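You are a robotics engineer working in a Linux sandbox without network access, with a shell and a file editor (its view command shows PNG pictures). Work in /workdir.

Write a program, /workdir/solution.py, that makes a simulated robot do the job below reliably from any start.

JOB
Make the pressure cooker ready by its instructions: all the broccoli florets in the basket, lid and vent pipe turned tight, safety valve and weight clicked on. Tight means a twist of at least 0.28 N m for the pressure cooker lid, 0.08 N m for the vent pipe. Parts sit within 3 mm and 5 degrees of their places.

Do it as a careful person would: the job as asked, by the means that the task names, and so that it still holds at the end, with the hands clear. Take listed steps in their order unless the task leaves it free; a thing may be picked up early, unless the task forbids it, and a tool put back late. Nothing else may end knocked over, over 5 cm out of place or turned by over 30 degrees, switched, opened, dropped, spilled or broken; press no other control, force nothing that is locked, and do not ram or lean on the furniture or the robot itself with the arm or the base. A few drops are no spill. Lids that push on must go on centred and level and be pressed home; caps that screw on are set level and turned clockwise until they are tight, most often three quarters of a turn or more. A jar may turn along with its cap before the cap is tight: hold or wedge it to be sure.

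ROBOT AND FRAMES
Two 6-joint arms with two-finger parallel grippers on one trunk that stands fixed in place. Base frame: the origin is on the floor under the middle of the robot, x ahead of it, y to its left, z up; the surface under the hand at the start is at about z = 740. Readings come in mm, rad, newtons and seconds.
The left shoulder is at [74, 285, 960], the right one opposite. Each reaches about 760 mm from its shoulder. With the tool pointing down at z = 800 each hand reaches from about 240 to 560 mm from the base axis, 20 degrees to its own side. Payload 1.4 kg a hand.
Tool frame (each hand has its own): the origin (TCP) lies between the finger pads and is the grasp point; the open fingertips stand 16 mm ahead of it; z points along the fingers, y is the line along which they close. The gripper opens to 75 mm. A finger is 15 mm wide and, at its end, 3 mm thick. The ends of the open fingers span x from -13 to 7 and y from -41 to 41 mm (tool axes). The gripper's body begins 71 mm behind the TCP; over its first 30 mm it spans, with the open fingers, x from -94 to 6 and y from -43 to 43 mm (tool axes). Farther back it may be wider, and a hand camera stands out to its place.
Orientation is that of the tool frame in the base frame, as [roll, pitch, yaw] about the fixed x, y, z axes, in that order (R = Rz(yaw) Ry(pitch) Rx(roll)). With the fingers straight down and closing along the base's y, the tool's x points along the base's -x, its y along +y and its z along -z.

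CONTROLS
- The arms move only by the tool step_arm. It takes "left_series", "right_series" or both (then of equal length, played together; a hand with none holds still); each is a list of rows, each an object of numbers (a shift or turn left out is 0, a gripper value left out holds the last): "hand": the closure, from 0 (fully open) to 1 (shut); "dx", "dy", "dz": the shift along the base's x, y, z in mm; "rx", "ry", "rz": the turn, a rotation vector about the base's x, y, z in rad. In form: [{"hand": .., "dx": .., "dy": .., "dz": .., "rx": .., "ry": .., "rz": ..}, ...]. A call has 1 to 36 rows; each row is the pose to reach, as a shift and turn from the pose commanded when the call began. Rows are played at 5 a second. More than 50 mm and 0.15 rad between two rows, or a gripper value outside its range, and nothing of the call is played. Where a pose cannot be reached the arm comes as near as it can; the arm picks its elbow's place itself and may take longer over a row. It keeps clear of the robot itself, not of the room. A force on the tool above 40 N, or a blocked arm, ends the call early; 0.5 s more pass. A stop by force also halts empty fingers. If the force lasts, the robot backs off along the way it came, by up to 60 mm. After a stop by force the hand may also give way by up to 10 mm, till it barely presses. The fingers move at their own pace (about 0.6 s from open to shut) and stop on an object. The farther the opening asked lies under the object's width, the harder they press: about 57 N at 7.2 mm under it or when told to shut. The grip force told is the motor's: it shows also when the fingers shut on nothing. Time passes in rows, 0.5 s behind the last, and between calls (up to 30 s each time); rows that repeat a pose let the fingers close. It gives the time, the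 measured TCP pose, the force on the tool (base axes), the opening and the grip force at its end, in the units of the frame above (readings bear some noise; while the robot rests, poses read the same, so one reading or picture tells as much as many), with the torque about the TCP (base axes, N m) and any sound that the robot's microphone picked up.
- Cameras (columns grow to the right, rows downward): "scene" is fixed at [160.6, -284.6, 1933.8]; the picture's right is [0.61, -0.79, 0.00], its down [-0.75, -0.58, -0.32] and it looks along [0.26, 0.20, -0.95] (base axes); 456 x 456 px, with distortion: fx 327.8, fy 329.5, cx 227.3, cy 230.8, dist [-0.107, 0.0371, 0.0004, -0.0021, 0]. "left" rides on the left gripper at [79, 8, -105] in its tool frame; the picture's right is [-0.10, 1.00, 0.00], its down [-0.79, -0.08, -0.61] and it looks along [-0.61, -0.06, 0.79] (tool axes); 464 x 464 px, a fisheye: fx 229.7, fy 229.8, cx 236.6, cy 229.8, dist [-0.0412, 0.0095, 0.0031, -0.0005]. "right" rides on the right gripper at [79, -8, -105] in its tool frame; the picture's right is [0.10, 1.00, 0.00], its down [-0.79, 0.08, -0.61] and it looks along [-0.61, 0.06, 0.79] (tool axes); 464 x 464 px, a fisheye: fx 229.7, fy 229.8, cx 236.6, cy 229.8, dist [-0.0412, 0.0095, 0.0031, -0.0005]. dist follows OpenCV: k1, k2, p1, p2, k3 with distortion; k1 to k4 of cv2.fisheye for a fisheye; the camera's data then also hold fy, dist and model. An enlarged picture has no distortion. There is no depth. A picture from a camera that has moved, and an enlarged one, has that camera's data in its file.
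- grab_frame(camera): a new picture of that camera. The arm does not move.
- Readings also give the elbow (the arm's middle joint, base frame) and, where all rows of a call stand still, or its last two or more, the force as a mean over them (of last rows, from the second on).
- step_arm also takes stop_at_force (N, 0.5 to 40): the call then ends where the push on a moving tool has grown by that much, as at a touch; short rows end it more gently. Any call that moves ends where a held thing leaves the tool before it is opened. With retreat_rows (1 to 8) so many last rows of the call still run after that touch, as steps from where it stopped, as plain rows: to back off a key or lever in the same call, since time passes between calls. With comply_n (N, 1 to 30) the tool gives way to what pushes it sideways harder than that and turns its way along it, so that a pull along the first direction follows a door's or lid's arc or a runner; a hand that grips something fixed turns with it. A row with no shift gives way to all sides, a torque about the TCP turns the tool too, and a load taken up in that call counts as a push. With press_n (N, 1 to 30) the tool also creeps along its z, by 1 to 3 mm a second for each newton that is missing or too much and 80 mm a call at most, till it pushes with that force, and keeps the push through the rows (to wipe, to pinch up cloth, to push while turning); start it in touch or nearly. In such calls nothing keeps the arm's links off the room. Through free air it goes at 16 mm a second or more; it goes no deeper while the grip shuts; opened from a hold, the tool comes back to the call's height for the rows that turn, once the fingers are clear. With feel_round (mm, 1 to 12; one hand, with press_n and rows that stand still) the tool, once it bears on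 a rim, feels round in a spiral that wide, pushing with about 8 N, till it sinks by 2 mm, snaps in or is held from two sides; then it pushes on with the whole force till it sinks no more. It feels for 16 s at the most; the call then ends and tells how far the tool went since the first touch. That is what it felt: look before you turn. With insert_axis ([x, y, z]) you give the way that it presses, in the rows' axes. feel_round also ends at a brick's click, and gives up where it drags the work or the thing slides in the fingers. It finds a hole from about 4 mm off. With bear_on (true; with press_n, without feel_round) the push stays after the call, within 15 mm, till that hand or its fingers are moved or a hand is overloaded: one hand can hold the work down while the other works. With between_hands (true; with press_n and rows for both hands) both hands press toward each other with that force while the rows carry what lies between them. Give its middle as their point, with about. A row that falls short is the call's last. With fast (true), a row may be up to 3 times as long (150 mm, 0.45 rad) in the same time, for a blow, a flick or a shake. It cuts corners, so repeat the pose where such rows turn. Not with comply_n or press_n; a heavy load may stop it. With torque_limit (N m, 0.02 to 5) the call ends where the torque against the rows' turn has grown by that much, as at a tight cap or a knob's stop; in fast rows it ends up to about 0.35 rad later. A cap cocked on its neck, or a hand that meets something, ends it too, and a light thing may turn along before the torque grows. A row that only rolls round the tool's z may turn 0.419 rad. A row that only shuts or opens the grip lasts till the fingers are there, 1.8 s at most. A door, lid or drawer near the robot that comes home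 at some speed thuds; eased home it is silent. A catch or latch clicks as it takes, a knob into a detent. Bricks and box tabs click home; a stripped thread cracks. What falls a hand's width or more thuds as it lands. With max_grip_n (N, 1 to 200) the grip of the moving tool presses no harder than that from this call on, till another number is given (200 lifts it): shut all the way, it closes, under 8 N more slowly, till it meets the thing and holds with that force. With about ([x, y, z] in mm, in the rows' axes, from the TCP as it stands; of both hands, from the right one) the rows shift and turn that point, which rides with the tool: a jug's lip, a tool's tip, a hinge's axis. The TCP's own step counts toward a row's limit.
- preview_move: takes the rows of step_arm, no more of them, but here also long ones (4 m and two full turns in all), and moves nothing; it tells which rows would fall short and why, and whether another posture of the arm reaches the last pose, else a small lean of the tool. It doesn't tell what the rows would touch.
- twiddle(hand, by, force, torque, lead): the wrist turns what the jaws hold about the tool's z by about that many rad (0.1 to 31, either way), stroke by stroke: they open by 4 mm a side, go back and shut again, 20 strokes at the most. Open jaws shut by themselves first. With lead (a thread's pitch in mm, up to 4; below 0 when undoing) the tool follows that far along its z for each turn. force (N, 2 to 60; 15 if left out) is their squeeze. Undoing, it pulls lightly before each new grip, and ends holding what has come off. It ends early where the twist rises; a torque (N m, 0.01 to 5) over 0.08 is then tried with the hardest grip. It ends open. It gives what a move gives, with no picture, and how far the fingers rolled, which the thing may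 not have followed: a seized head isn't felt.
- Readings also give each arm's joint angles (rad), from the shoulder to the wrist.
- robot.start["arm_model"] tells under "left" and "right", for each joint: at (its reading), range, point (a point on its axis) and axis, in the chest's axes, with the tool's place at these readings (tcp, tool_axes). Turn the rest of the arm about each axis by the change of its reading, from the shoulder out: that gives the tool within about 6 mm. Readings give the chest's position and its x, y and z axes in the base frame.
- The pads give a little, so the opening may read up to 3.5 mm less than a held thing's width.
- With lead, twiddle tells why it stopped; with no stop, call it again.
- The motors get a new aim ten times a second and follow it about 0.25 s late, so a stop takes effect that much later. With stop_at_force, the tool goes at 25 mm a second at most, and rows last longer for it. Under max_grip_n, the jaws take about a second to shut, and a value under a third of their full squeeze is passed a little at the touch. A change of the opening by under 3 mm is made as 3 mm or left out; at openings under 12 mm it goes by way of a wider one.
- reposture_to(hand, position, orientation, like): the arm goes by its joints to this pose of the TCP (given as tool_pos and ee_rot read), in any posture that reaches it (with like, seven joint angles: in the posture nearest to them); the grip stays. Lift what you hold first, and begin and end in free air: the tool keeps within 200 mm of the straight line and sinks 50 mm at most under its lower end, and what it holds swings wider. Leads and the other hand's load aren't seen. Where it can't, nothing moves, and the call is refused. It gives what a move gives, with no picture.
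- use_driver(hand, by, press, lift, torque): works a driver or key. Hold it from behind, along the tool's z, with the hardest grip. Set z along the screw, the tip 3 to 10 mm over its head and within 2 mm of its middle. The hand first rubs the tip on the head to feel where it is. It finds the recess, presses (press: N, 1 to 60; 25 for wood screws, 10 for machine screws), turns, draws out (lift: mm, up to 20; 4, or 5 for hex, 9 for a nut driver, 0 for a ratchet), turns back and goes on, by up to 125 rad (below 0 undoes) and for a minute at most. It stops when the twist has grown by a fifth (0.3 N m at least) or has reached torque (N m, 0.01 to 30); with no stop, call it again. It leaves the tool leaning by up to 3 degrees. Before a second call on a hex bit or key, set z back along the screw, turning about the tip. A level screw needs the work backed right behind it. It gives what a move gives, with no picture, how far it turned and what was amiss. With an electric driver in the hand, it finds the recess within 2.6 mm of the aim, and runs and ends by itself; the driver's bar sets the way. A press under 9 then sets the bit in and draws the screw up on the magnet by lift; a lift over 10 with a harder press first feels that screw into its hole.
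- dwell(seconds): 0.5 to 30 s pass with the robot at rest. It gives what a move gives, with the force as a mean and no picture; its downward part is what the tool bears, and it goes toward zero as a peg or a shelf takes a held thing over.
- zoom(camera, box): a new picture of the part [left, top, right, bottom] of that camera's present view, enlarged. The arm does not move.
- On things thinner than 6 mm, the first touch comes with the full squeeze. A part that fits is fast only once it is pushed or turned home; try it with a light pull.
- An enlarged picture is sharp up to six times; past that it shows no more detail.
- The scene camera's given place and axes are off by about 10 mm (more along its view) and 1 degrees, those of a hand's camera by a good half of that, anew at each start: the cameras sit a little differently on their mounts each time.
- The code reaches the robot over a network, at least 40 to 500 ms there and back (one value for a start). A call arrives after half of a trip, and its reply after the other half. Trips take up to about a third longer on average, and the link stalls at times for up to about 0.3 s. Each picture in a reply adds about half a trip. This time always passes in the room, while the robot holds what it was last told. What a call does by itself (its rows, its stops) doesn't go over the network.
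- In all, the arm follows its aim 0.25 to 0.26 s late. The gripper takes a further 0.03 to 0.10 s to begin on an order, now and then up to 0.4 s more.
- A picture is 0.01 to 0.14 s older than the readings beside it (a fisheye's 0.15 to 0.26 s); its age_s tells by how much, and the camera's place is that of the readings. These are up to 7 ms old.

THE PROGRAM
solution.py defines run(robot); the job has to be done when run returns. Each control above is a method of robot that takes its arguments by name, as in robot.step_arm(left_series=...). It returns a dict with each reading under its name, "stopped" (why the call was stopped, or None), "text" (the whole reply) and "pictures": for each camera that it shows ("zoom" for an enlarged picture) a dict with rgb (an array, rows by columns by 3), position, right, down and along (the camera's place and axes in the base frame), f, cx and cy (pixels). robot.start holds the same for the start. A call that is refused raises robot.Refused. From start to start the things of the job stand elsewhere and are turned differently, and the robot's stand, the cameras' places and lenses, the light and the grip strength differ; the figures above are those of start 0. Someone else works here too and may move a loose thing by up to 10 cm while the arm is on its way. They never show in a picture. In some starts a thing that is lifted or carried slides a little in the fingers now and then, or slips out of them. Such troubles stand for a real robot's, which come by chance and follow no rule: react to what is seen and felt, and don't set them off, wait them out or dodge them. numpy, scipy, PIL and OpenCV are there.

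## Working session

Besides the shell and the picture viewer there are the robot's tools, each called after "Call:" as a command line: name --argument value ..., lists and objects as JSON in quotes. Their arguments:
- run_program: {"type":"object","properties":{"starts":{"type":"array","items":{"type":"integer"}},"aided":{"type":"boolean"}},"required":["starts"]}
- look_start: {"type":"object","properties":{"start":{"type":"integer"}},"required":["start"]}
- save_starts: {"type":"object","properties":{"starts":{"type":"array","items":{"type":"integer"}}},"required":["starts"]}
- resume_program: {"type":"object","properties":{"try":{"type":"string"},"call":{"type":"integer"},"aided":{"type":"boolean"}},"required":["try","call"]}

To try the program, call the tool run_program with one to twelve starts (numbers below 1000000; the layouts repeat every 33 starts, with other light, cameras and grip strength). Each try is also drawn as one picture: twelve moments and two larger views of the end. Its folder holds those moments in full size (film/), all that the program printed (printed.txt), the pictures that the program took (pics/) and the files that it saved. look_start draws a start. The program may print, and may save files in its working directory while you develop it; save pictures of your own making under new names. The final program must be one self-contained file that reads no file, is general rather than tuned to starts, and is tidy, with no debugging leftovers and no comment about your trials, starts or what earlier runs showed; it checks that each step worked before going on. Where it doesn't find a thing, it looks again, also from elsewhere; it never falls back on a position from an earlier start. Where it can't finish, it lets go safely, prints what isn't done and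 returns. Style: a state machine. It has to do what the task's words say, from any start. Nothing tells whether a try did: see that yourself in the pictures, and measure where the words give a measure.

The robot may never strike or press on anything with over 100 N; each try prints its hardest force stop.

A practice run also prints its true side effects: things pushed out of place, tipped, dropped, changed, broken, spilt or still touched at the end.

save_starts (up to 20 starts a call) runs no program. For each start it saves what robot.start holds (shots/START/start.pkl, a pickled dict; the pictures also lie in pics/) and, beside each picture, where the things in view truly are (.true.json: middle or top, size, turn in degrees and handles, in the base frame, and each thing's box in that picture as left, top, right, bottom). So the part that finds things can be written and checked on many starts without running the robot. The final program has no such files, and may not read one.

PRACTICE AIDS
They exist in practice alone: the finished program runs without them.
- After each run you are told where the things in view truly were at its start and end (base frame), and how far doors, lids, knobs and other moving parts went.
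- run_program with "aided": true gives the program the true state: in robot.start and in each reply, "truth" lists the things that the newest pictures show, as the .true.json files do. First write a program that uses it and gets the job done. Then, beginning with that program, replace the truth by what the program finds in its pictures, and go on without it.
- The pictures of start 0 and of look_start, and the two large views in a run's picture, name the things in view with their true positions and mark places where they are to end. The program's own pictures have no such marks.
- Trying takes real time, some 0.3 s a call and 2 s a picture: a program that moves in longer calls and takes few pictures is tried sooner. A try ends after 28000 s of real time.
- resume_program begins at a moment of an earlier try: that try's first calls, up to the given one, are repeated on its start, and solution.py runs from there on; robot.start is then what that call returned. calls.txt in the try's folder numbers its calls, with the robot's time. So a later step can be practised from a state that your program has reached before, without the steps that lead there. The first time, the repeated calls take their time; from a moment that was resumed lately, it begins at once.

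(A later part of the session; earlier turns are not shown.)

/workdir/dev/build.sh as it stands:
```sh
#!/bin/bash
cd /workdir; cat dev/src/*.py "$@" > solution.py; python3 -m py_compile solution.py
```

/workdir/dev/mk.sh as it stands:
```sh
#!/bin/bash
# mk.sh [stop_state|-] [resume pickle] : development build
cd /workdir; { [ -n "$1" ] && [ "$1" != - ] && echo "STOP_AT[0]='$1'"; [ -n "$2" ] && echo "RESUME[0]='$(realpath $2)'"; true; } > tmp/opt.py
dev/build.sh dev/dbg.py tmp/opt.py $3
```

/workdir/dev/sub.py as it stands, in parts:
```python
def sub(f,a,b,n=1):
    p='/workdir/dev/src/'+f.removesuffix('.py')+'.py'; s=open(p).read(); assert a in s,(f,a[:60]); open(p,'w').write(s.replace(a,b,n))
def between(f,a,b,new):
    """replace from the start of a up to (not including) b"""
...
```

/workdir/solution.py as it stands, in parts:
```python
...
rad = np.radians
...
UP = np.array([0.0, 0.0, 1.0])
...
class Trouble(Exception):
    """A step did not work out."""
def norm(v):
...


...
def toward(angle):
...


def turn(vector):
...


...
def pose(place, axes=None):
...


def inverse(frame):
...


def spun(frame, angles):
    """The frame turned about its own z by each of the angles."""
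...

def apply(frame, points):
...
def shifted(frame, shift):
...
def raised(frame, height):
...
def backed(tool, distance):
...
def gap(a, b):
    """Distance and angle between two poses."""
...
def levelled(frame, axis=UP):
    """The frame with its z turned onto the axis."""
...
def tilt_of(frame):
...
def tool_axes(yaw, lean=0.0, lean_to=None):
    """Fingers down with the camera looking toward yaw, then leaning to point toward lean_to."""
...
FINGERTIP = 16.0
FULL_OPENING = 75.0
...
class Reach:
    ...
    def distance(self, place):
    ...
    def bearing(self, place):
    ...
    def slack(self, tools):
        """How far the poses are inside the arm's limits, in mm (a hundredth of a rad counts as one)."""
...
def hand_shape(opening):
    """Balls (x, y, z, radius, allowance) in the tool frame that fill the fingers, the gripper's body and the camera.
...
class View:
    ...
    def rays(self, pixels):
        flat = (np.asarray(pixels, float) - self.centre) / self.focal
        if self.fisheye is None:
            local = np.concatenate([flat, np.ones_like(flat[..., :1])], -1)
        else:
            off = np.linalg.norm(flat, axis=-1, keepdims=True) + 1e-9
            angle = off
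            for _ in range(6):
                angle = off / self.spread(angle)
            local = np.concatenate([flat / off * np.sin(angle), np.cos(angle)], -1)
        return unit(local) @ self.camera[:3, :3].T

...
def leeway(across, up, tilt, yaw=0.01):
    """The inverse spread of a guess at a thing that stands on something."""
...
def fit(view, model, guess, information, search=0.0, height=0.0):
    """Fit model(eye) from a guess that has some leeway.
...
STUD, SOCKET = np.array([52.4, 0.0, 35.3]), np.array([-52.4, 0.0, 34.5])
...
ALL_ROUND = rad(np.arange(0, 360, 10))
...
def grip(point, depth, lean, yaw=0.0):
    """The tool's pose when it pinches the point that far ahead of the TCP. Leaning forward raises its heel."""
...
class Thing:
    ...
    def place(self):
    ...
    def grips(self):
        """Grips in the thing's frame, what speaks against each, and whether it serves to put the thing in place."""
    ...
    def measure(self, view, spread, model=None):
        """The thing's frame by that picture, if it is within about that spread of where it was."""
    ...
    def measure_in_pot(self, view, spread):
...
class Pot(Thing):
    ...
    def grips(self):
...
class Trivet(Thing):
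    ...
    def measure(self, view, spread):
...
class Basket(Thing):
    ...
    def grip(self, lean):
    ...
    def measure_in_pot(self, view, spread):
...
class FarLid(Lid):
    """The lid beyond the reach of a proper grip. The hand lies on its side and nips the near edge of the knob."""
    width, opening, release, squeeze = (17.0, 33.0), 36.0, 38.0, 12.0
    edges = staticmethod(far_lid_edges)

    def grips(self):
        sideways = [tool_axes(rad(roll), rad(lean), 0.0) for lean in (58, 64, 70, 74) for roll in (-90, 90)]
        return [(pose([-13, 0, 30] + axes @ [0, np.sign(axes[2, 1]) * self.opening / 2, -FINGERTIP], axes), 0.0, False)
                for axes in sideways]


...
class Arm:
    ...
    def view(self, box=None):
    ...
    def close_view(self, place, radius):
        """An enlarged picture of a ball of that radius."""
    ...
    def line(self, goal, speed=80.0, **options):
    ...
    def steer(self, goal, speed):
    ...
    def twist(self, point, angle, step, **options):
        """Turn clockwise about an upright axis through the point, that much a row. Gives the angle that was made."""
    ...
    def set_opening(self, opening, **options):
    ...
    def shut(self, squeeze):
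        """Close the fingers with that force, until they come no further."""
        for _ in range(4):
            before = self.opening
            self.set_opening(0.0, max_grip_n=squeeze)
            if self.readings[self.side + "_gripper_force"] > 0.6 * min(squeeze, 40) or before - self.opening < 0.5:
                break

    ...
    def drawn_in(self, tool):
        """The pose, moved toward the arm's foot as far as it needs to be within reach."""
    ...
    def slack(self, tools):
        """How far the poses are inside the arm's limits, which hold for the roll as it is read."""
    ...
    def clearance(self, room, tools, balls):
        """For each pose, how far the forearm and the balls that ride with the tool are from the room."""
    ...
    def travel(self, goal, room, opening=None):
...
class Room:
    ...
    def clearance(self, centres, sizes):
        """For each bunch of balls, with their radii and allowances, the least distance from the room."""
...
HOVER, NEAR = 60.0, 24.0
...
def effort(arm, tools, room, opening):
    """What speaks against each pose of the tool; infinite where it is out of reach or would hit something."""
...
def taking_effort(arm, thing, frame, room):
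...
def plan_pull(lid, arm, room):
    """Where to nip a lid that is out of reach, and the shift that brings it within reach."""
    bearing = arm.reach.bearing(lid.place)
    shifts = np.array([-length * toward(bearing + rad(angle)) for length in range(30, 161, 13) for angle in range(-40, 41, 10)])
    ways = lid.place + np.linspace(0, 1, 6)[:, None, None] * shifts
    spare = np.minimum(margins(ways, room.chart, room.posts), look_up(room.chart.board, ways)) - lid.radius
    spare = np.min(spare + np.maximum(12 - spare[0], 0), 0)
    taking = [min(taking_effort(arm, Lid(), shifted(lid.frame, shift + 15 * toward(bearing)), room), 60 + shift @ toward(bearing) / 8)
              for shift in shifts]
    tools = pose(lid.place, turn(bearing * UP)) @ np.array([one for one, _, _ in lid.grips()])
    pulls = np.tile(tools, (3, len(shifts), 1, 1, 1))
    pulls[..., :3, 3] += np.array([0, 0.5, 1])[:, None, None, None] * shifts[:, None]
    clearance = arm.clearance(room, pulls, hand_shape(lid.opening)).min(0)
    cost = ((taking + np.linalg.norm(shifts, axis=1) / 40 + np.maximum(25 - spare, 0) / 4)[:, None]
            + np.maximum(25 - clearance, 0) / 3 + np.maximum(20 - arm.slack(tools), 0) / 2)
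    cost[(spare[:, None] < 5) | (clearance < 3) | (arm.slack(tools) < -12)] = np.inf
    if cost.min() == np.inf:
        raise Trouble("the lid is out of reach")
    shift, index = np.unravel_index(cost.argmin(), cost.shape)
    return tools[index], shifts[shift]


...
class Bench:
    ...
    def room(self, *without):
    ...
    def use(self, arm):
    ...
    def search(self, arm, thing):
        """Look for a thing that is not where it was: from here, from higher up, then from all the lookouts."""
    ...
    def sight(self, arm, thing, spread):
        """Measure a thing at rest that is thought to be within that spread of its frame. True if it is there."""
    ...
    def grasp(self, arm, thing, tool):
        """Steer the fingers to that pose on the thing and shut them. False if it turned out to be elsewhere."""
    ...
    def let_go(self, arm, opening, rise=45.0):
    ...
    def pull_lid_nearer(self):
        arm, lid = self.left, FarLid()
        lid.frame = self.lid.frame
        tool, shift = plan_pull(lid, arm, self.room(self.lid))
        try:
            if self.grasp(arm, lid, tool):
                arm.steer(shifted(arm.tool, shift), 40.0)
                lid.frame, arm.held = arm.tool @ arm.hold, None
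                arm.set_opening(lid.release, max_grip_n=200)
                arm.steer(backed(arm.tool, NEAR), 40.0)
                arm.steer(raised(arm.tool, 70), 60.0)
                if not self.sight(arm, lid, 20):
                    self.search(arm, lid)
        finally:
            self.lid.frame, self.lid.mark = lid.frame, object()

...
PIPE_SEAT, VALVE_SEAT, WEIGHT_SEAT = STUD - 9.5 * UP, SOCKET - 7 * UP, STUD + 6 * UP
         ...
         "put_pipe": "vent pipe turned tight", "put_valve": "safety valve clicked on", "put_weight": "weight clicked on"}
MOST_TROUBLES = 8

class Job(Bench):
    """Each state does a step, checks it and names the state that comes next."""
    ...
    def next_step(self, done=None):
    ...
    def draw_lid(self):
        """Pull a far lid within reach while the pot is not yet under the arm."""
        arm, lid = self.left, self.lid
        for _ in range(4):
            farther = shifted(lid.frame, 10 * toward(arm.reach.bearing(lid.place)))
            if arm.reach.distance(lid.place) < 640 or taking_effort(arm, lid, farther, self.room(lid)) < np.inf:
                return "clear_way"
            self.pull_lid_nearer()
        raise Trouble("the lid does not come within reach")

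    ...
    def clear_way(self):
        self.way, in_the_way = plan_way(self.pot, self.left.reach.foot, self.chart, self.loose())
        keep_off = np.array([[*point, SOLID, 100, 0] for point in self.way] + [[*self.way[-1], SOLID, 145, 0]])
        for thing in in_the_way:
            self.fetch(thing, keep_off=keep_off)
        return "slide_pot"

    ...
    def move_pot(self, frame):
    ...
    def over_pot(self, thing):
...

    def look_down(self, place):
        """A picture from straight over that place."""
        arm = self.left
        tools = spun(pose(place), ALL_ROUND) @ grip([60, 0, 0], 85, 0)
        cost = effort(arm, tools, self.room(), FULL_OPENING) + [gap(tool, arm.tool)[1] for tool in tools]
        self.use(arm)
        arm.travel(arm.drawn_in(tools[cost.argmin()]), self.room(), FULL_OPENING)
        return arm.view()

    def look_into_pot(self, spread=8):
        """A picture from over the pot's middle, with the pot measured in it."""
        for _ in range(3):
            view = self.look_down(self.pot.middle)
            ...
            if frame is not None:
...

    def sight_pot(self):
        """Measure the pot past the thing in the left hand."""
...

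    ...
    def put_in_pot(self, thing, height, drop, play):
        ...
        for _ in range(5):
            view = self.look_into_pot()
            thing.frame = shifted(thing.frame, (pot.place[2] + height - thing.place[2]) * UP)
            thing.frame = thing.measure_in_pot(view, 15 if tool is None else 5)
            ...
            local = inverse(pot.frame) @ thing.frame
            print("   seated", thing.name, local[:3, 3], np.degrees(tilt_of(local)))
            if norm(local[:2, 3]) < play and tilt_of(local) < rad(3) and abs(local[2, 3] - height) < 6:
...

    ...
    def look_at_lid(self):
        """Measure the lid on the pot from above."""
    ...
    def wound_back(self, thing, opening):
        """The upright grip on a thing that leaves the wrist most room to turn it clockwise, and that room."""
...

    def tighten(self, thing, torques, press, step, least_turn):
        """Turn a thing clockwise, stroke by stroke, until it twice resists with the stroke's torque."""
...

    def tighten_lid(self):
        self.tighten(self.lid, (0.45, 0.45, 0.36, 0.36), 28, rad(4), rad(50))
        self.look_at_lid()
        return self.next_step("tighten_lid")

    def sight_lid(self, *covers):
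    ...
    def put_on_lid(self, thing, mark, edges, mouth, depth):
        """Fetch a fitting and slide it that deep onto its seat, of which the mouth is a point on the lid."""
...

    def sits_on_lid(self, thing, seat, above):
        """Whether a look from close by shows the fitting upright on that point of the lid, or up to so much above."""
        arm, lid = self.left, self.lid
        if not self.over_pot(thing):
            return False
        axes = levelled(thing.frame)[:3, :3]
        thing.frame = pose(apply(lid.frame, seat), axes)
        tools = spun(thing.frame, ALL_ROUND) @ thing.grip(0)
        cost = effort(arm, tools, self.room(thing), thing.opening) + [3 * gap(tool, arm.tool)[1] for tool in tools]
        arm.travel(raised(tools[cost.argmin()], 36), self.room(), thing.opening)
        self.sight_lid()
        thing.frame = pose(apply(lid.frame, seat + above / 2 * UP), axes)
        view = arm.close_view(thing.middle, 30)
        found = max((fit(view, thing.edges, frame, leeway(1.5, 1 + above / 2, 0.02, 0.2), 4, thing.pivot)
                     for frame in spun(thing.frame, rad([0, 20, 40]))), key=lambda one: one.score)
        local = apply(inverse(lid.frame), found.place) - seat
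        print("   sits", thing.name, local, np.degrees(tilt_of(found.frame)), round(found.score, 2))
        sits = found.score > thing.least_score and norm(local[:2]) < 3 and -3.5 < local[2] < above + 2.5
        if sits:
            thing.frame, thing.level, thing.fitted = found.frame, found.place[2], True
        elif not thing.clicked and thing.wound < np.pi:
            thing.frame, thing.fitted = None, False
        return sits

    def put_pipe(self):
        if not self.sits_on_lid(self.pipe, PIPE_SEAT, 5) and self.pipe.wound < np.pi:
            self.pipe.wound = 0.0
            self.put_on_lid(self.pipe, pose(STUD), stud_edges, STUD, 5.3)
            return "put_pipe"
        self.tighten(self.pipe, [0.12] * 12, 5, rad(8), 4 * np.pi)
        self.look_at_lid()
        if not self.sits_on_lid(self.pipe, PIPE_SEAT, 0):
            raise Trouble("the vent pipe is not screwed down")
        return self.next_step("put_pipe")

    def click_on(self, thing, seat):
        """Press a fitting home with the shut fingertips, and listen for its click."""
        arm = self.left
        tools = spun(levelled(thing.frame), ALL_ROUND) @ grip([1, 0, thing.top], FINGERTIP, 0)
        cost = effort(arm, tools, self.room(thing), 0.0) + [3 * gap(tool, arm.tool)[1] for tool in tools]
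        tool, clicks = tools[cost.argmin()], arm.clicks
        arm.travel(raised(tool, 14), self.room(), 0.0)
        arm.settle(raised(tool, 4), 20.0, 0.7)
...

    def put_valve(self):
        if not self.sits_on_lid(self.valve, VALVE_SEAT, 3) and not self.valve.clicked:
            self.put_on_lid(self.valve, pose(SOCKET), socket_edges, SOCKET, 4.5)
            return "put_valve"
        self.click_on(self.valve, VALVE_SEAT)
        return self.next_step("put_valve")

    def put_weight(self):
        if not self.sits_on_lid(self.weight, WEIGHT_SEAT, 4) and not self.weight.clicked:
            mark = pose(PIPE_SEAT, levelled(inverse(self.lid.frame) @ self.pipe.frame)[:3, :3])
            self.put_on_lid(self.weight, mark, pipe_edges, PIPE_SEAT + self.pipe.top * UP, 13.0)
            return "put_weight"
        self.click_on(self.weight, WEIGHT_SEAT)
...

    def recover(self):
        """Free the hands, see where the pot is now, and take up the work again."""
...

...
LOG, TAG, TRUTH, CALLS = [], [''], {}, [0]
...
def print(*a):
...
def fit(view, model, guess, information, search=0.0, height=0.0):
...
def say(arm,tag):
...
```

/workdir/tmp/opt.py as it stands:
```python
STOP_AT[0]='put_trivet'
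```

View /workdir/tmp/a.png

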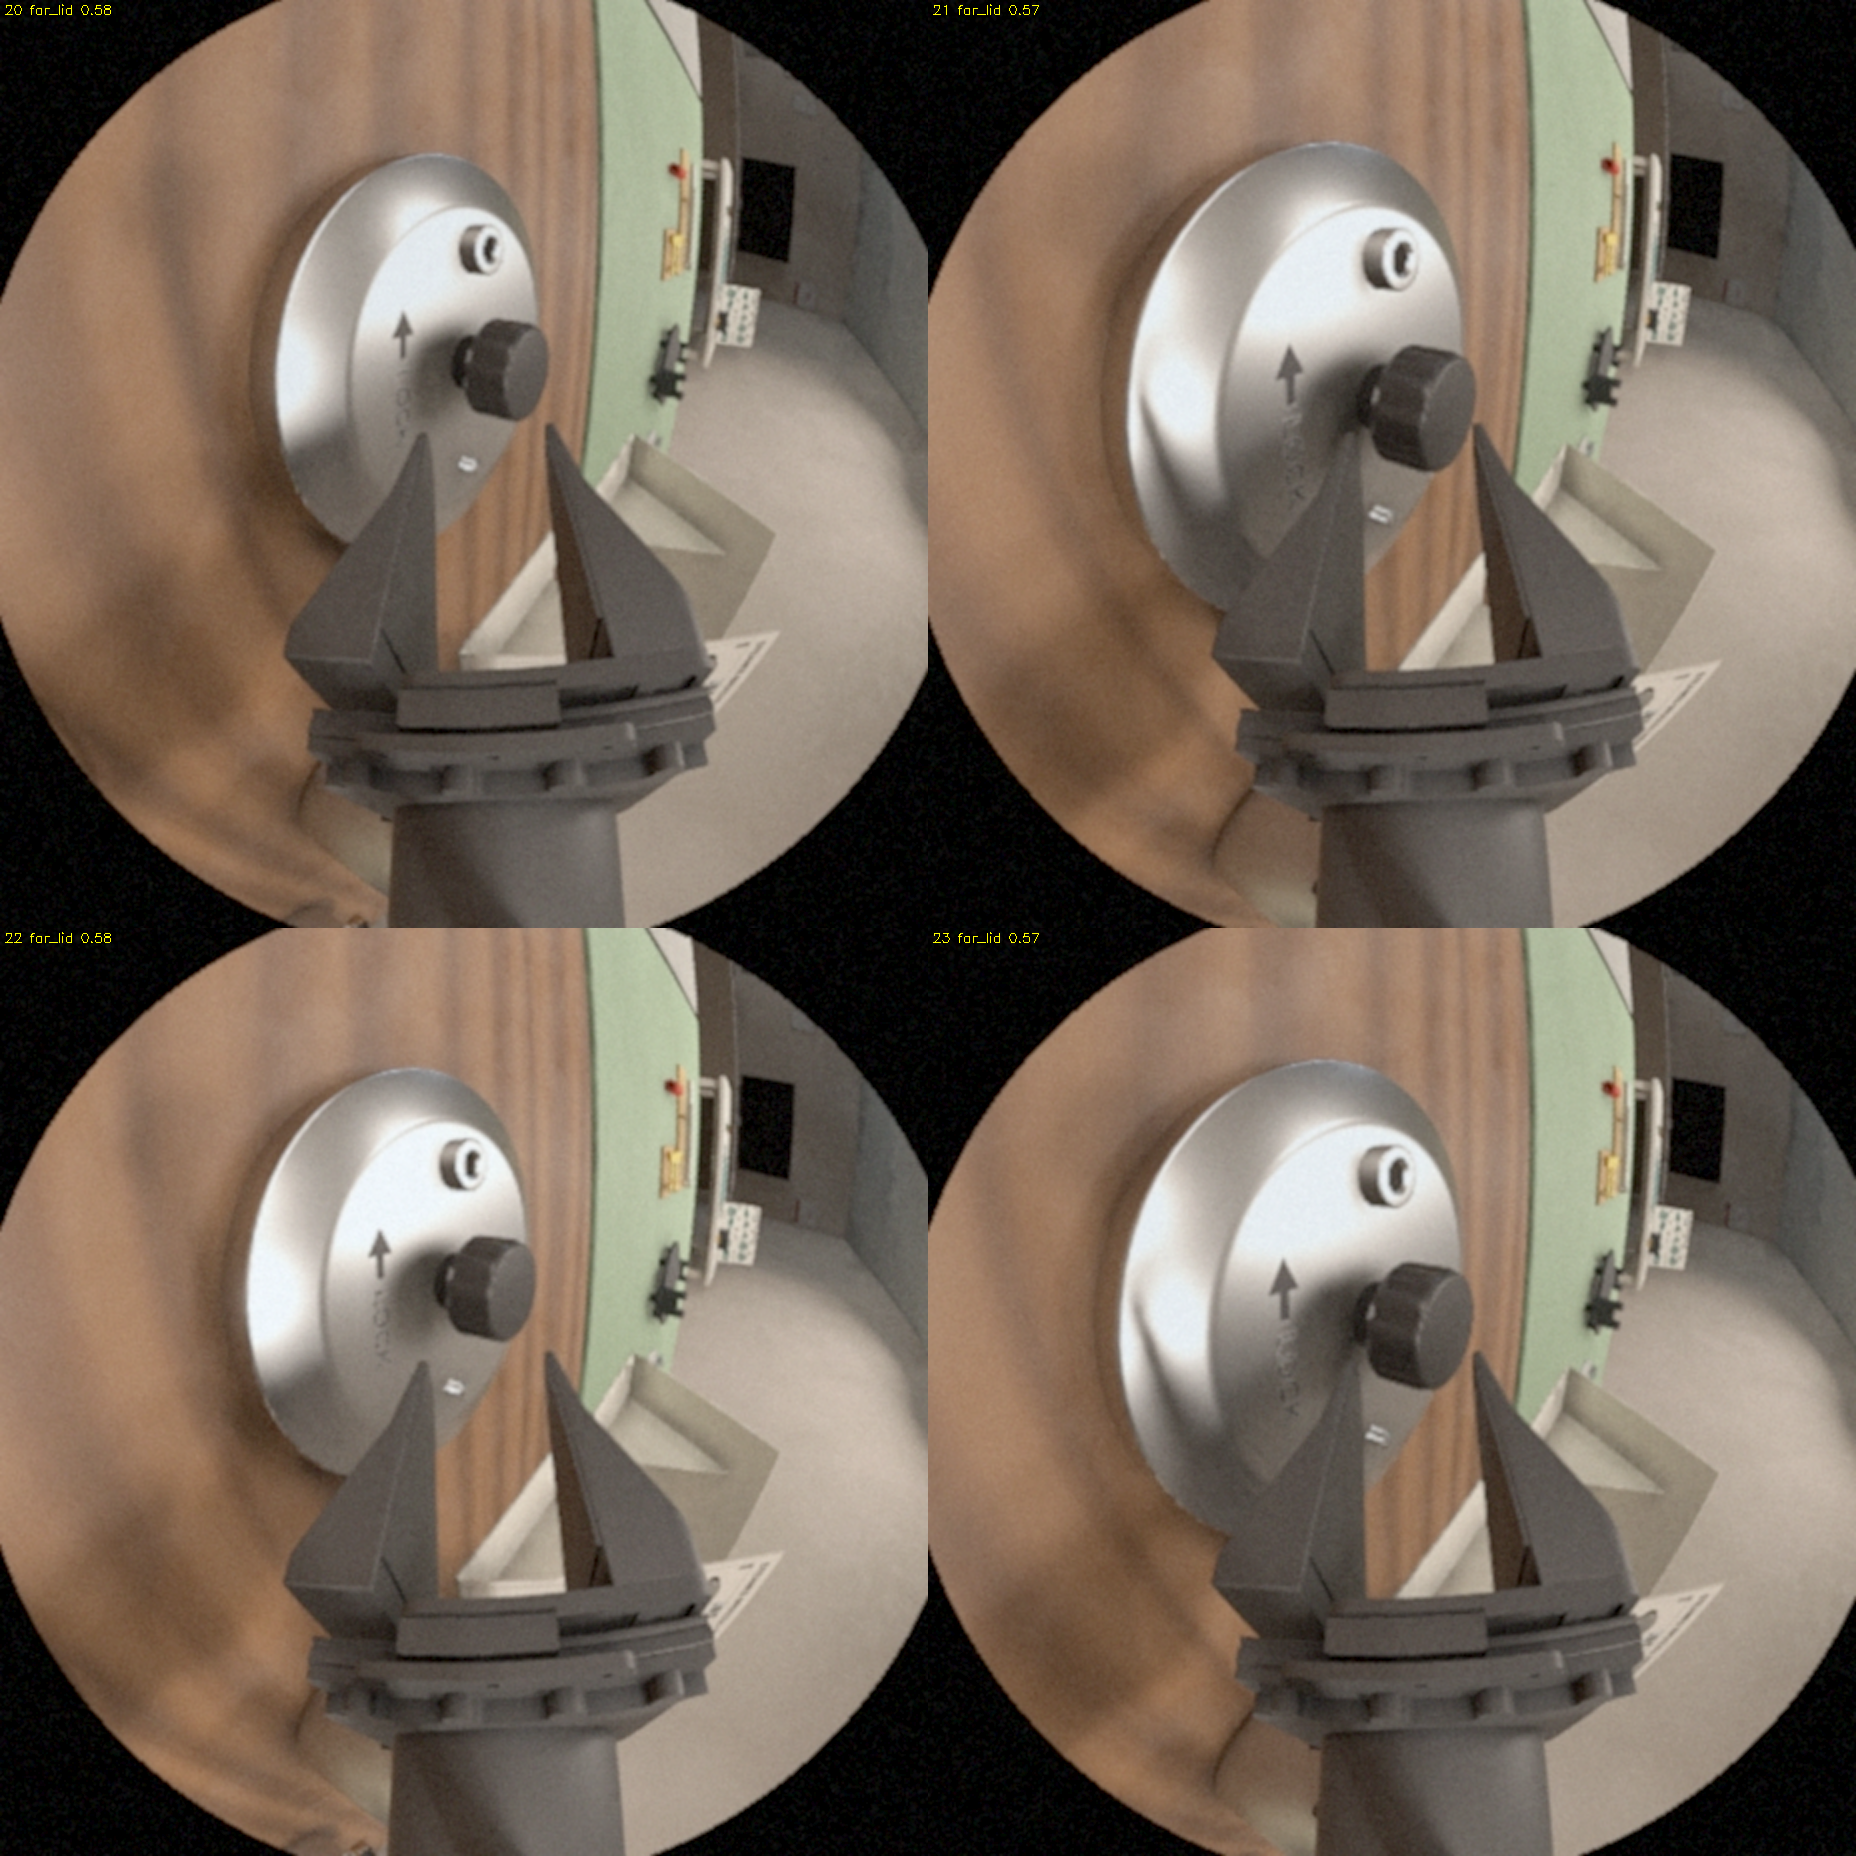

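```bash
cd /workdir && cat > dev/e8.py <<'E'
def lidtruth(arm):
    arm.view(); t=[t for t in LOG[-1]['truth'] if t['name'].endswith('lid')]
    return (t[0]['centre'],t[0]['yaw'],t[0]['tilt']) if t else None
def _exp(self):
    arm=self.left; TAG[0]='x'
    self.use(arm)
    for lean,roll,r,sq in ((70,90,13,60),(74,90,13,60),(64,90,13,60),(70,90,13,30),(70,-90,13,60),(74,90,16,60)):
        lid=FarLid(); lid.frame=self.lid.frame
        b=arm.reach.bearing(lid.place)
        axes=tool_axes(rad(roll),rad(lean),0.0)
        own=pose([-r,0,30]+axes@[0,np.sign(axes[2,1])*lid.opening/2,-FINGERTIP],axes)
        tool=pose(lid.place,turn(b*UP))@own
        print('try',lean,roll,r,sq,'D',arm.reach.distance(lid.place),'slack',arm.slack(tool),'clear',arm.clearance(self.room(self.lid),tool[None],hand_shape(36.)))
        if arm.slack(tool)<-12 or arm.clearance(self.room(self.lid),tool[None],hand_shape(36.))[0]<2: continue
        try:
            if not self.grasp(arm,lid,tool): print('  moved'); self.lid.frame=lid.frame; continue
        except Trouble as t:
            print('  ',t); continue
        print('  gripped',lidtruth(arm))
        arm.set_opening(0.0,max_grip_n=sq); say(arm,'hard'); print('   force',arm.readings['left_gripper_force'],lidtruth(arm))
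        for k in range(2):
            ok=arm.line(shifted(arm.tool,-10*toward(b)),20.0); say(arm,'pulled'); print('  ',lidtruth(arm))
            if not ok: break
        print('**',lean,roll,r,sq,ok)
        lid.frame,arm.held=arm.tool@arm.hold,None
        arm.set_opening(lid.release,max_grip_n=200)
        arm.steer(backed(arm.tool,NEAR),40.0); arm.steer(raised(arm.tool,70),60.0)
        print('  sight',self.sight(arm,lid,20),lidtruth(arm)); self.lid.frame=lid.frame
    raise SystemExit
Job.draw_lid=_exp
E
dev/mk.sh - "" dev/e8.py && tail -3 solution.py
```

```text
        print('  sight',self.sight(arm,lid,20),lidtruth(arm)); self.lid.frame=lid.frame
    raise SystemExit
Job.draw_lid=_exp
```

Call:
run_program --starts '[11,2]' --aided true

```text
start 11: the program ran to its end; ended at 236 s after 144 calls; force stops 0; side effects: none; picture: runs/021_start11/film.png
truly, at the start (base frame, mm): pressure cooker pot middle [620.0, 60.0, 797.0], turned -90.0 degrees; steamer trivet middle [554.0, 275.0, 752.0], turned -93.0 degrees; steamer basket middle [474.0, -146.0, 777.0], turned -90.0 degrees; broccoli floret middle [430.0, 135.0, 768.0], turned -90.0 degrees; broccoli floret middle [430.0, 60.0, 769.0], turned -90.0 degrees; broccoli floret middle [430.0, -15.0, 768.0], turned -90.0 degrees; sealing ring middle [653.0, -333.0, 759.0], turned -84.0 degrees; pressure cooker lid middle [790.0, 476.0, 769.0], turned 52.0 degrees; safety valve middle [513.0, 461.0, 750.0], turned 28.0 degrees; vent pipe middle [445.0, -260.0, 748.0], turned 116.0 degrees; pressure weight middle [456.0, -341.0, 756.0], turned -167.0 degrees; valve holder middle [460.0, 410.0, 744.0], turned -90.0 degrees
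truly, at the end (base frame, mm): pressure cooker pot middle [620.0, 60.0, 797.0], turned -90.0 degrees; steamer trivet middle [554.0, 275.0, 752.0], turned -93.0 degrees; steamer basket middle [474.0, -146.0, 777.0], turned -90.0 degrees; broccoli floret middle [430.0, 135.0, 768.0], turned -90.0 degrees; broccoli floret middle [430.0, 60.0, 769.0], turned -90.0 degrees; broccoli floret middle [430.0, -15.0, 768.0], turned -90.0 degrees; sealing ring middle [653.0, -333.0, 759.0], turned -84.0 degrees; pressure cooker lid middle [738.0, 461.0, 769.0], turned 53.0 degrees; safety valve middle [513.0, 461.0, 750.0], turned 28.0 degrees; vent pipe middle [445.0, -260.0, 748.0], turned 116.0 degrees; pressure weight middle [456.0, -341.0, 756.0], turned -167.0 degrees; valve holder middle [460.0, 410.0, 744.0], turned -90.0 degrees
** 74 90 13 60 True
** 64 90 13 60 True
** 70 90 13 30 True
** 70 -90 13 60 True
** 74 90 16 60 True

start 2: the program ran to its end; ended at 211 s after 161 calls; force stops 0; side effects: none; picture: runs/021_start2/film.png
truly, at the start (base frame, mm): pressure cooker pot middle [629.0, 102.0, 797.0], turned -87.0 degrees; steamer trivet middle [443.0, 353.0, 752.0], turned -79.0 degrees; steamer basket middle [404.0, -78.0, 777.0], turned -93.0 degrees; broccoli floret middle [380.0, 235.0, 768.0], turned -90.0 degrees; broccoli floret middle [380.0, 160.0, 769.0], turned -90.0 degrees; broccoli floret middle [380.0, 85.0, 768.0], turned -90.0 degrees; sealing ring middle [628.0, -197.0, 759.0], turned -92.0 degrees; pressure cooker lid middle [745.0, 379.0, 769.0], turned -98.0 degrees; safety valve middle [362.0, 582.0, 750.0], turned -175.0 degrees; vent pipe middle [361.0, -196.0, 748.0], turned -21.0 degrees; pressure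 weight middle [448.0, -274.0, 756.0], turned 107.0 degrees; valve holder middle [410.0, 510.0, 744.0], turned -90.0 degrees; cream prep board middle [385.0, 160.0, 744.0], turned -90.0 degrees
truly, at the end (base frame, mm): pressure cooker pot middle [629.0, 102.0, 797.0], turned -87.0 degrees; steamer trivet middle [443.0, 353.0, 752.0], turned -79.0 degrees; steamer basket middle [404.0, -78.0, 777.0], turned -93.0 degrees; broccoli floret middle [380.0, 235.0, 768.0], turned -90.0 degrees; broccoli floret middle [380.0, 160.0, 769.0], turned -90.0 degrees; broccoli floret middle [380.0, 85.0, 768.0], turned -90.0 degrees; sealing ring middle [628.0, -197.0, 759.0], turned -92.0 degrees; pressure cooker lid middle [669.0, 365.0, 769.0], turned -96.0 degrees; safety valve middle [362.0, 582.0, 750.0], turned -175.0 degrees; vent pipe middle [361.0, -196.0, 748.0], turned -21.0 degrees; pressure weight middle [448.0, -274.0, 756.0], turned 107.0 degrees; valve holder middle [410.0, 510.0, 744.0], turned -90.0 degrees; cream prep board middle [385.0, 160.0, 744.0], turned -90.0 degrees
** 70 90 13 60 True
** 74 90 13 60 True
** 64 90 13 60 True
** 70 90 13 30 True
** 70 -90 13 60 True
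** 74 90 16 60 True
```

```bash
cd /workdir && grep -v '^   #' runs/021_start11/debug.txt | cut -c1-170 | head -70;  grep -v '^   #' runs/021_start2/debug.txt | cut -c1-170 | grep -E 'try|sight|gripped'
```

```text
== look_around call 0 cpu 0
try 70 90 13 60 D 753.1796369145468 slack 14.504298977397696 clear [23.4]
  moved
try 74 90 13 60 D 771.0630456155386 slack 0.506584553770665 clear [18.]
   shut 24.0 force 15.4 moved [-0.5  1.2 -2.1] F [-4.7 -1.3  2.3]
  gripped ([805.0, 478.0, 769.0], 53.0, 0)
   hard z 797.1 [785.8 472.3] F [ 4.4  0.5 -0.1] T [-20. -30. -20.] roll 89 open 23.2
   force 52.6 ([804.0, 478.0, 769.0], 52.0, 0)
   pulled z 794.9 [776.5 471. ] F [ 5.5  2.3 -0.9] T [ 10. -60.  10.] roll 89 open 22.8
   ([794.0, 475.0, 769.0], 53.0, 0)
   pulled z 792.7 [766.9 468.8] F [3.9 0.6 0.7] T [ 10. -50.  20.] roll 88 open 22.4
   ([783.0, 474.0, 769.0], 53.0, 0)
** 74 90 13 60 True
  sight True ([782.0, 474.0, 769.0], 53.0, 0)
try 64 90 13 60 D 760.1331782101503 slack -1.0012207653668952 clear [31.1]
   shut 26.0 force 12.8 moved [0.8 0.1 0.8] F [-4.2 -1.4  2.3]
  gripped ([798.0, 477.0, 769.0], 53.0, 0)
   hard z 800.1 [781.3 470.1] F [-4.  -0.8  1.6] T [ -10. -430.    0.] roll 88 open 25.2
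   force 52.0 ([798.0, 477.0, 769.0], 53.0, 0)
   pulled z 797.5 [771.  467.7] F [6.1 1.7 0.1] T [   0. -210.   10.] roll 89 open 24.4
   ([786.0, 474.0, 769.0], 54.0, 0)
   pulled z 795.5 [760.5 464.8] F [-1.5  0.7 -0.5] T [  50. -260.   70.] roll 89 open 23.2
   ([774.0, 472.0, 769.0], 54.0, 0)
** 64 90 13 60 True
  sight True ([774.0, 472.0, 769.0], 54.0, 0)
try 70 90 13 30 D 751.5180372432218 slack 15.877322534772588 clear [22.]
   shut 25.2 force 8.9 moved [0.1 0.5 0.3] F [-2.6 -0.1  1.5]
  gripped ([785.0, 474.0, 769.0], 54.0, 0)
   hard z 794.2 [772. 466.] F [3.6 0.6 0.8] T [-20. -30. -80.] roll 89 open 24.8
   force 27.3 ([785.0, 474.0, 769.0], 54.0, 0)
   pulled z 792.4 [762.3 464.7] F [-2.7 -1.1  0.3] T [  50. -210.   30.] roll 88 open 24.0
   ([775.0, 471.0, 769.0], 54.0, 0)
   pulled z 791.3 [750.7 461.7] F [ 2.7 -0.5  0.2] T [  0. -20.  20.] roll 88 open 22.8
   ([764.0, 469.0, 769.0], 54.0, 0)
** 70 90 13 30 True
  sight True ([764.0, 469.0, 769.0], 54.0, 0)
try 70 -90 13 60 D 740.168728853733 slack 27.090627396113405 clear [22.4]
   shut 24.4 force 15.0 moved [-1.3 -1.7 -3.7] F [-4.7 -1.6  3.9]
  gripped ([772.0, 470.0, 769.0], 53.0, 0)
   hard z 792.2 [761.6 461.3] F [2.1 1.  0.9] T [ -50. -110.   50.] roll -89 open 24.0
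   force 52.9 ([772.0, 470.0, 769.0], 53.0, 0)
   pulled z 791.4 [751.1 458.5] F [ 3.8 -0.1 -0.3] T [ -80. -130.   40.] roll -89 open 22.8
   ([762.0, 468.0, 769.0], 53.0, 0)
   pulled z 791.4 [742.3 456. ] F [ 4.4  1.6 -0.4] T [-50. -80.  60.] roll -89 open 22.4
   ([754.0, 467.0, 769.0], 53.0, 0)
** 70 -90 13 60 True
  sight True ([752.0, 466.0, 769.0], 53.0, 0)
try 74 90 16 60 D 730.8269577950244 slack 34.268528227515425 clear [17.1]
   shut 24.8 force 8.3 moved [-0.7 -1.  -1.1] F [ 0.2 -0.4  0. ]
  gripped ([754.0, 466.0, 769.0], 53.0, 0)
   hard z 790.3 [743.6 458.9] F [ 0.7 -0.9  0.3] T [ 60. -40. -20.] roll 89 open 24.0
   force 51.1 ([754.0, 466.0, 769.0], 53.0, 0)
   pulled z 790.6 [733.9 456.7] F [2.3 0.7 0.5] T [ 80. -30. -20.] roll 88 open 23.6
   ([746.0, 464.0, 769.0], 53.0, 0)
   pulled z 790.3 [725.1 455.6] F [4.2 1.1 0.6] T [100. -70.  10.] roll 88 open 23.2
   ([738.0, 461.0, 769.0], 53.0, 0)
** 74 90 16 60 True
  sight True ([738.0, 461.0, 769.0], 53.0, 0)
try 70 90 13 60 D 690.3369189933101 slack 45.83012500121741 clear [23.4]
  gripped ([750.0, 379.0, 769.0], -98.0, 0)
  sight True ([732.0, 378.0, 769.0], -98.0, 0)
try 74 90 13 60 D 684.2118132962386 slack 45.48216365739546 clear [17.3]
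  gripped ([737.0, 378.0, 769.0], -98.0, 0)
  sight True ([719.0, 375.0, 769.0], -98.0, 0)
try 64 90 13 60 D 670.743260245961 slack 46.98290051382268 clear [23.2]
  gripped ([725.0, 374.0, 769.0], -97.0, 0)
  sight True ([708.0, 372.0, 769.0], -97.0, 0)
try 70 90 13 30 D 660.5857895241287 slack 46.26581833529262 clear [18.7]
  gripped ([713.0, 371.0, 769.0], -97.0, 0)
  sight True ([695.0, 369.0, 769.0], -97.0, 0)
try 70 -90 13 60 D 646.9898457901371 slack 37.97598176355854 clear [22.5]
  gripped ([701.0, 369.0, 769.0], -96.0, 0)
  sight True ([683.0, 368.0, 769.0], -96.0, 0)
try 74 90 16 60 D 634.5087883312651 slack 45.30968481332187 clear [16.7]
  gripped ([686.0, 368.0, 769.0], -96.0, 0)
  sight True ([669.0, 365.0, 769.0], -96.0, 0)
```

```bash
cd /workdir
cat dev/sub.py; cat > tmp/ed.py <<'E'
import sys; sys.path.insert(0,'/workdir/dev'); from sub import *
sub('45_things','width, opening, release, squeeze = (17.0, 33.0), 36.0, 38.0, 12.0','width, opening, release = (17.0, 33.0), 36.0, 38.0')
sub('45_things','for lean in (58, 64, 70, 74)','for lean in (62, 66, 70, 74)')
sub('45_things','pose([-13, 0, 30] + axes','pose([-15, 0, 30] + axes')
sub('45_things','''-FINGERTIP], axes), 0.0, False)
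                for axes in sideways]''','''-FINGERTIP], axes),
                 -15 * axes[2, 2], False) for axes in sideways]''')
sub('60_plan','''    tools = pose(lid.place, turn(bearing * UP)) @ np.array([one for one, _, _ in lid.grips()])
''','''    grips, drawbacks, _ = (np.array(part) for part in zip(*lid.grips()))
    tools = pose(lid.place, turn(bearing * UP)) @ grips
''')
sub('60_plan','''+ np.maximum(25 - clearance, 0) / 3 + np.maximum(20 - arm.slack(tools), 0) / 2)''','''+ np.maximum(25 - clearance, 0) / 3 + np.maximum(20 - arm.slack(tools), 0) / 2 + drawbacks)''')
sub('70_bench','''                arm.steer(shifted(arm.tool, shift), 40.0)
                lid.frame, arm.held''','''                arm.line(shifted(arm.tool, shift), 30.0)
                lid.frame, arm.held''')
sub('80_job','''            farther = shifted(lid.frame, 10 * toward(arm.reach.bearing(lid.place)))
            if arm.reach.distance(lid.place) < 640 or taking_effort(arm, lid, farther, self.room(lid)) < np.inf:
                return "clear_way"
            self.pull_lid_nearer()
        raise Trouble("the lid does not come within reach")''','''            farther = shifted(lid.frame, 15 * toward(arm.reach.bearing(lid.place)))
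            if arm.reach.distance(lid.place) < 640 or taking_effort(arm, lid, farther, self.room(lid)) < np.inf:
                return "clear_way"
            self.pull_lid_nearer()
        raise Trouble("the lid does not come within reach")''')
sub('80_job','for _ in range(4):\n            farther','for _ in range(6):\n            farther')

between('80_job','    def look_down(self, place):','    def look_into_pot(','''    def handiest(self, tools, room, opening, turn_by=0.0):
        """Of those poses, one that suits the left arm and is turned by about that angle from its present one."""
        angles = np.array([gap(tool, self.left.tool)[1] for tool in tools])
        return tools[np.argmin(effort(self.left, tools, room, opening) + 3 * np.abs(angles - turn_by))]

    def look_down(self, place, turn_by=0.0):
        """A picture from straight over that place."""
        arm, room = self.left, self.room()
        tool = self.handiest(spun(pose(place), ALL_ROUND) @ grip([60, 0, 0], 85, 0), room, FULL_OPENING, turn_by)
        self.use(arm)
        arm.travel(arm.drawn_in(tool), room, FULL_OPENING)
        return arm.view()

''')
between('80_job','    def look_into_pot(','    def sight_pot(','''    def look_into_pot(self, spread=8, turn_by=0.0):
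        """A picture from over the pot's middle, with the pot measured in it."""
        for _ in range(3):
            view = self.look_down(self.pot.middle, turn_by)
            frame = self.pot.measure(view, spread)
            if frame is not None:
                self.move_pot(frame)
                return view
            before, spread = self.pot.frame, 15
            self.search(self.left, self.pot)
            frame, self.pot.frame = self.pot.frame, before
            self.move_pot(frame)
        raise Trouble("the pot cannot be made out")

    def find_in_pot(self, thing, height, spread):
        """Measure a round thing that should lie at that height in the pot, if need be from several sides."""
        for turn_by in SECOND_LOOKS:
            view = self.look_into_pot(turn_by=turn_by)
            thing.frame = shifted(thing.frame, (self.pot.place[2] + height - thing.place[2]) * UP)
            frame = thing.measure_in_pot(view, 15 if turn_by else spread)
            if frame is not None:
                thing.frame = frame
                return inverse(self.pot.frame) @ frame
        thing.frame = None
        raise Trouble("the %s is not in the pot" % thing.name)

''')
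between('80_job','''            view = self.look_into_pot()
            thing.frame = shifted(thing.frame, (pot.place[2] + height''','''            print("   seated"''','''            local = self.find_in_pot(thing, height, 15 if tool is None else 5)
''')
sub('80_job','MOST_TROUBLES = 8','SECOND_LOOKS = rad([0, 70, 70])\nMOST_TROUBLES = 8')

between('80_job','    def tighten(self','    def tighten_lid(','''    def tighten(self, thing, torque, press, step, least_turn, most_turn):
        """Turn a thing clockwise, stroke by stroke, until it twice resists with that torque. True if it does."""
        arm, last = self.left, thing.wound + most_turn
        for _ in range(30):
            tool, room = self.wound_back(thing, thing.opening)
            if not self.grasp(arm, thing, tool):
                raise Trouble("the %s is not where it was" % thing.name)
            frame = thing.frame
            made = arm.twist(thing.place, room - rad(15), step, press_n=press, torque_limit=torque)
            print("   twisted", np.degrees(made), np.degrees(room), np.degrees(thing.wound + made))
            if "torque" in str(arm.stopped):
                firmer = 1.0 if thing.wound + made > least_turn else 1.4
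                made += arm.twist(thing.place, rad(15), rad(1.5), press_n=press, torque_limit=firmer * torque)
                print("   again", np.degrees(made))
            tight = "torque" in str(arm.stopped)
            self.let_go(arm, thing.release, 30)
            thing.frame, thing.wound = spun(frame, [-made])[0], thing.wound + made
            if tight or thing.wound > last:
                break
        return tight

''')
sub('80_job','''        self.tighten(self.lid, (0.45, 0.45, 0.36, 0.36), 28, rad(4), rad(50))
''','''        if not any(self.tighten(self.lid, torque, 28, rad(4), rad(50), rad(240)) for torque in (0.45, 0.36)):
            raise Trouble("the lid does not get tight")
''')
between('80_job','    def sits_on_lid(','    def click_on(','''    def sits_on_lid(self, thing, seat, above):
        """Whether a look from close by shows the fitting upright on that point of the lid, or up to so much above."""
        arm, lid = self.left, self.lid
        if not self.over_pot(thing):
            return False
        axes = levelled(thing.frame)[:3, :3]
        for turn_by in SECOND_LOOKS:
            thing.frame = pose(apply(lid.frame, seat), axes)
            tool = self.handiest(spun(thing.frame, ALL_ROUND) @ thing.grip(0), self.room(thing), thing.opening, turn_by)
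            arm.travel(raised(tool, 36), self.room(), thing.opening)
            self.sight_lid()
            thing.frame = pose(apply(lid.frame, seat + above / 2 * UP), axes)
            view = arm.close_view(thing.middle, 30)
            found = max((fit(view, thing.edges, frame, leeway(1.5, 1 + above / 2, 0.02, 0.2), 4, thing.pivot)
                         for frame in spun(thing.frame, rad([0, 20, 40]))), key=lambda one: one.score)
            local = apply(inverse(lid.frame), found.place) - seat
            print("   sits", thing.name, local, np.degrees(tilt_of(found.frame)), round(found.score, 2))
            if found.score > thing.least_score and norm(local[:2]) < 3 and -3.5 < local[2] < above + 2.5:
                thing.frame, thing.level, thing.fitted = found.frame, found.place[2], True
                return True
        if not thing.clicked and thing.wound < np.pi:
            thing.frame, thing.fitted = None, False
        return False

    def mount(self, thing, seat, above, mark, edges, mouth, depth):
        """See to it that a fitting stands on its seat, or up to so much above it."""
        if not self.sits_on_lid(thing, seat, above) and not thing.clicked and thing.wound < np.pi:
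            thing.wound = 0.0
            self.put_on_lid(thing, mark, edges, mouth, depth)
            if not self.sits_on_lid(thing, seat, above):
                raise Trouble("the %s does not stand on its seat" % thing.name)

    def put_pipe(self):
        self.mount(self.pipe, PIPE_SEAT, 5, pose(STUD), stud_edges, STUD, 5.3)
        if not self.tighten(self.pipe, 0.12, 5, rad(8), rad(720), rad(2000)):
            raise Trouble("the vent pipe does not get tight")
        self.look_at_lid()
        if not self.sits_on_lid(self.pipe, PIPE_SEAT, 0):
            raise Trouble("the vent pipe is not screwed down")
        return self.next_step("put_pipe")

''')
sub('80_job','''        cost = effort(arm, tools, self.room(thing), 0.0) + [3 * gap(tool, arm.tool)[1] for tool in tools]
        tool, clicks = tools[cost.argmin()], arm.clicks
''','''        tool, clicks = self.handiest(tools, self.room(thing), 0.0), arm.clicks
''')
between('80_job','    def put_valve(','    def recover(','''    def put_valve(self):
        self.mount(self.valve, VALVE_SEAT, 3, pose(SOCKET), socket_edges, SOCKET, 4.5)
        self.click_on(self.valve, VALVE_SEAT)
        return self.next_step("put_valve")

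    def put_weight(self):
        pipe = pose(PIPE_SEAT, levelled(inverse(self.lid.frame) @ self.pipe.frame)[:3, :3])
        self.mount(self.weight, WEIGHT_SEAT, 4, pipe, pipe_edges, PIPE_SEAT + self.pipe.top * UP, 13.0)
        self.click_on(self.weight, WEIGHT_SEAT)
        return self.next_step("put_weight")

''')
sub('80_job','''        keep_off = np.array([[*point''','''        print("   way", self.way[-1], self.left.reach.distance(self.way[-1]), [one.name for one in in_the_way])
        keep_off = np.array([[*point''')
E
python3 tmp/ed.py && dev/mk.sh - && python3 -c "import ast;ast.parse(open('solution.py').read())" && python3 -m pyflakes solution.py 2>&1 | head
```

```text
def sub(f,a,b,n=1):
    p='/workdir/dev/src/'+f.removesuffix('.py')+'.py'; s=open(p).read(); assert a in s,(f,a[:60]); open(p,'w').write(s.replace(a,b,n))
def between(f,a,b,new):
    """replace from the start of a up to (not including) b"""
    p='/workdir/dev/src/'+f.removesuffix('.py')+'.py'; s=open(p).read(); i=s.index(a); j=s.index(b,i+1) if b else len(s); open(p,'w').write(s[:i]+new+s[j:])
python3.13: No module named pyflakes
```

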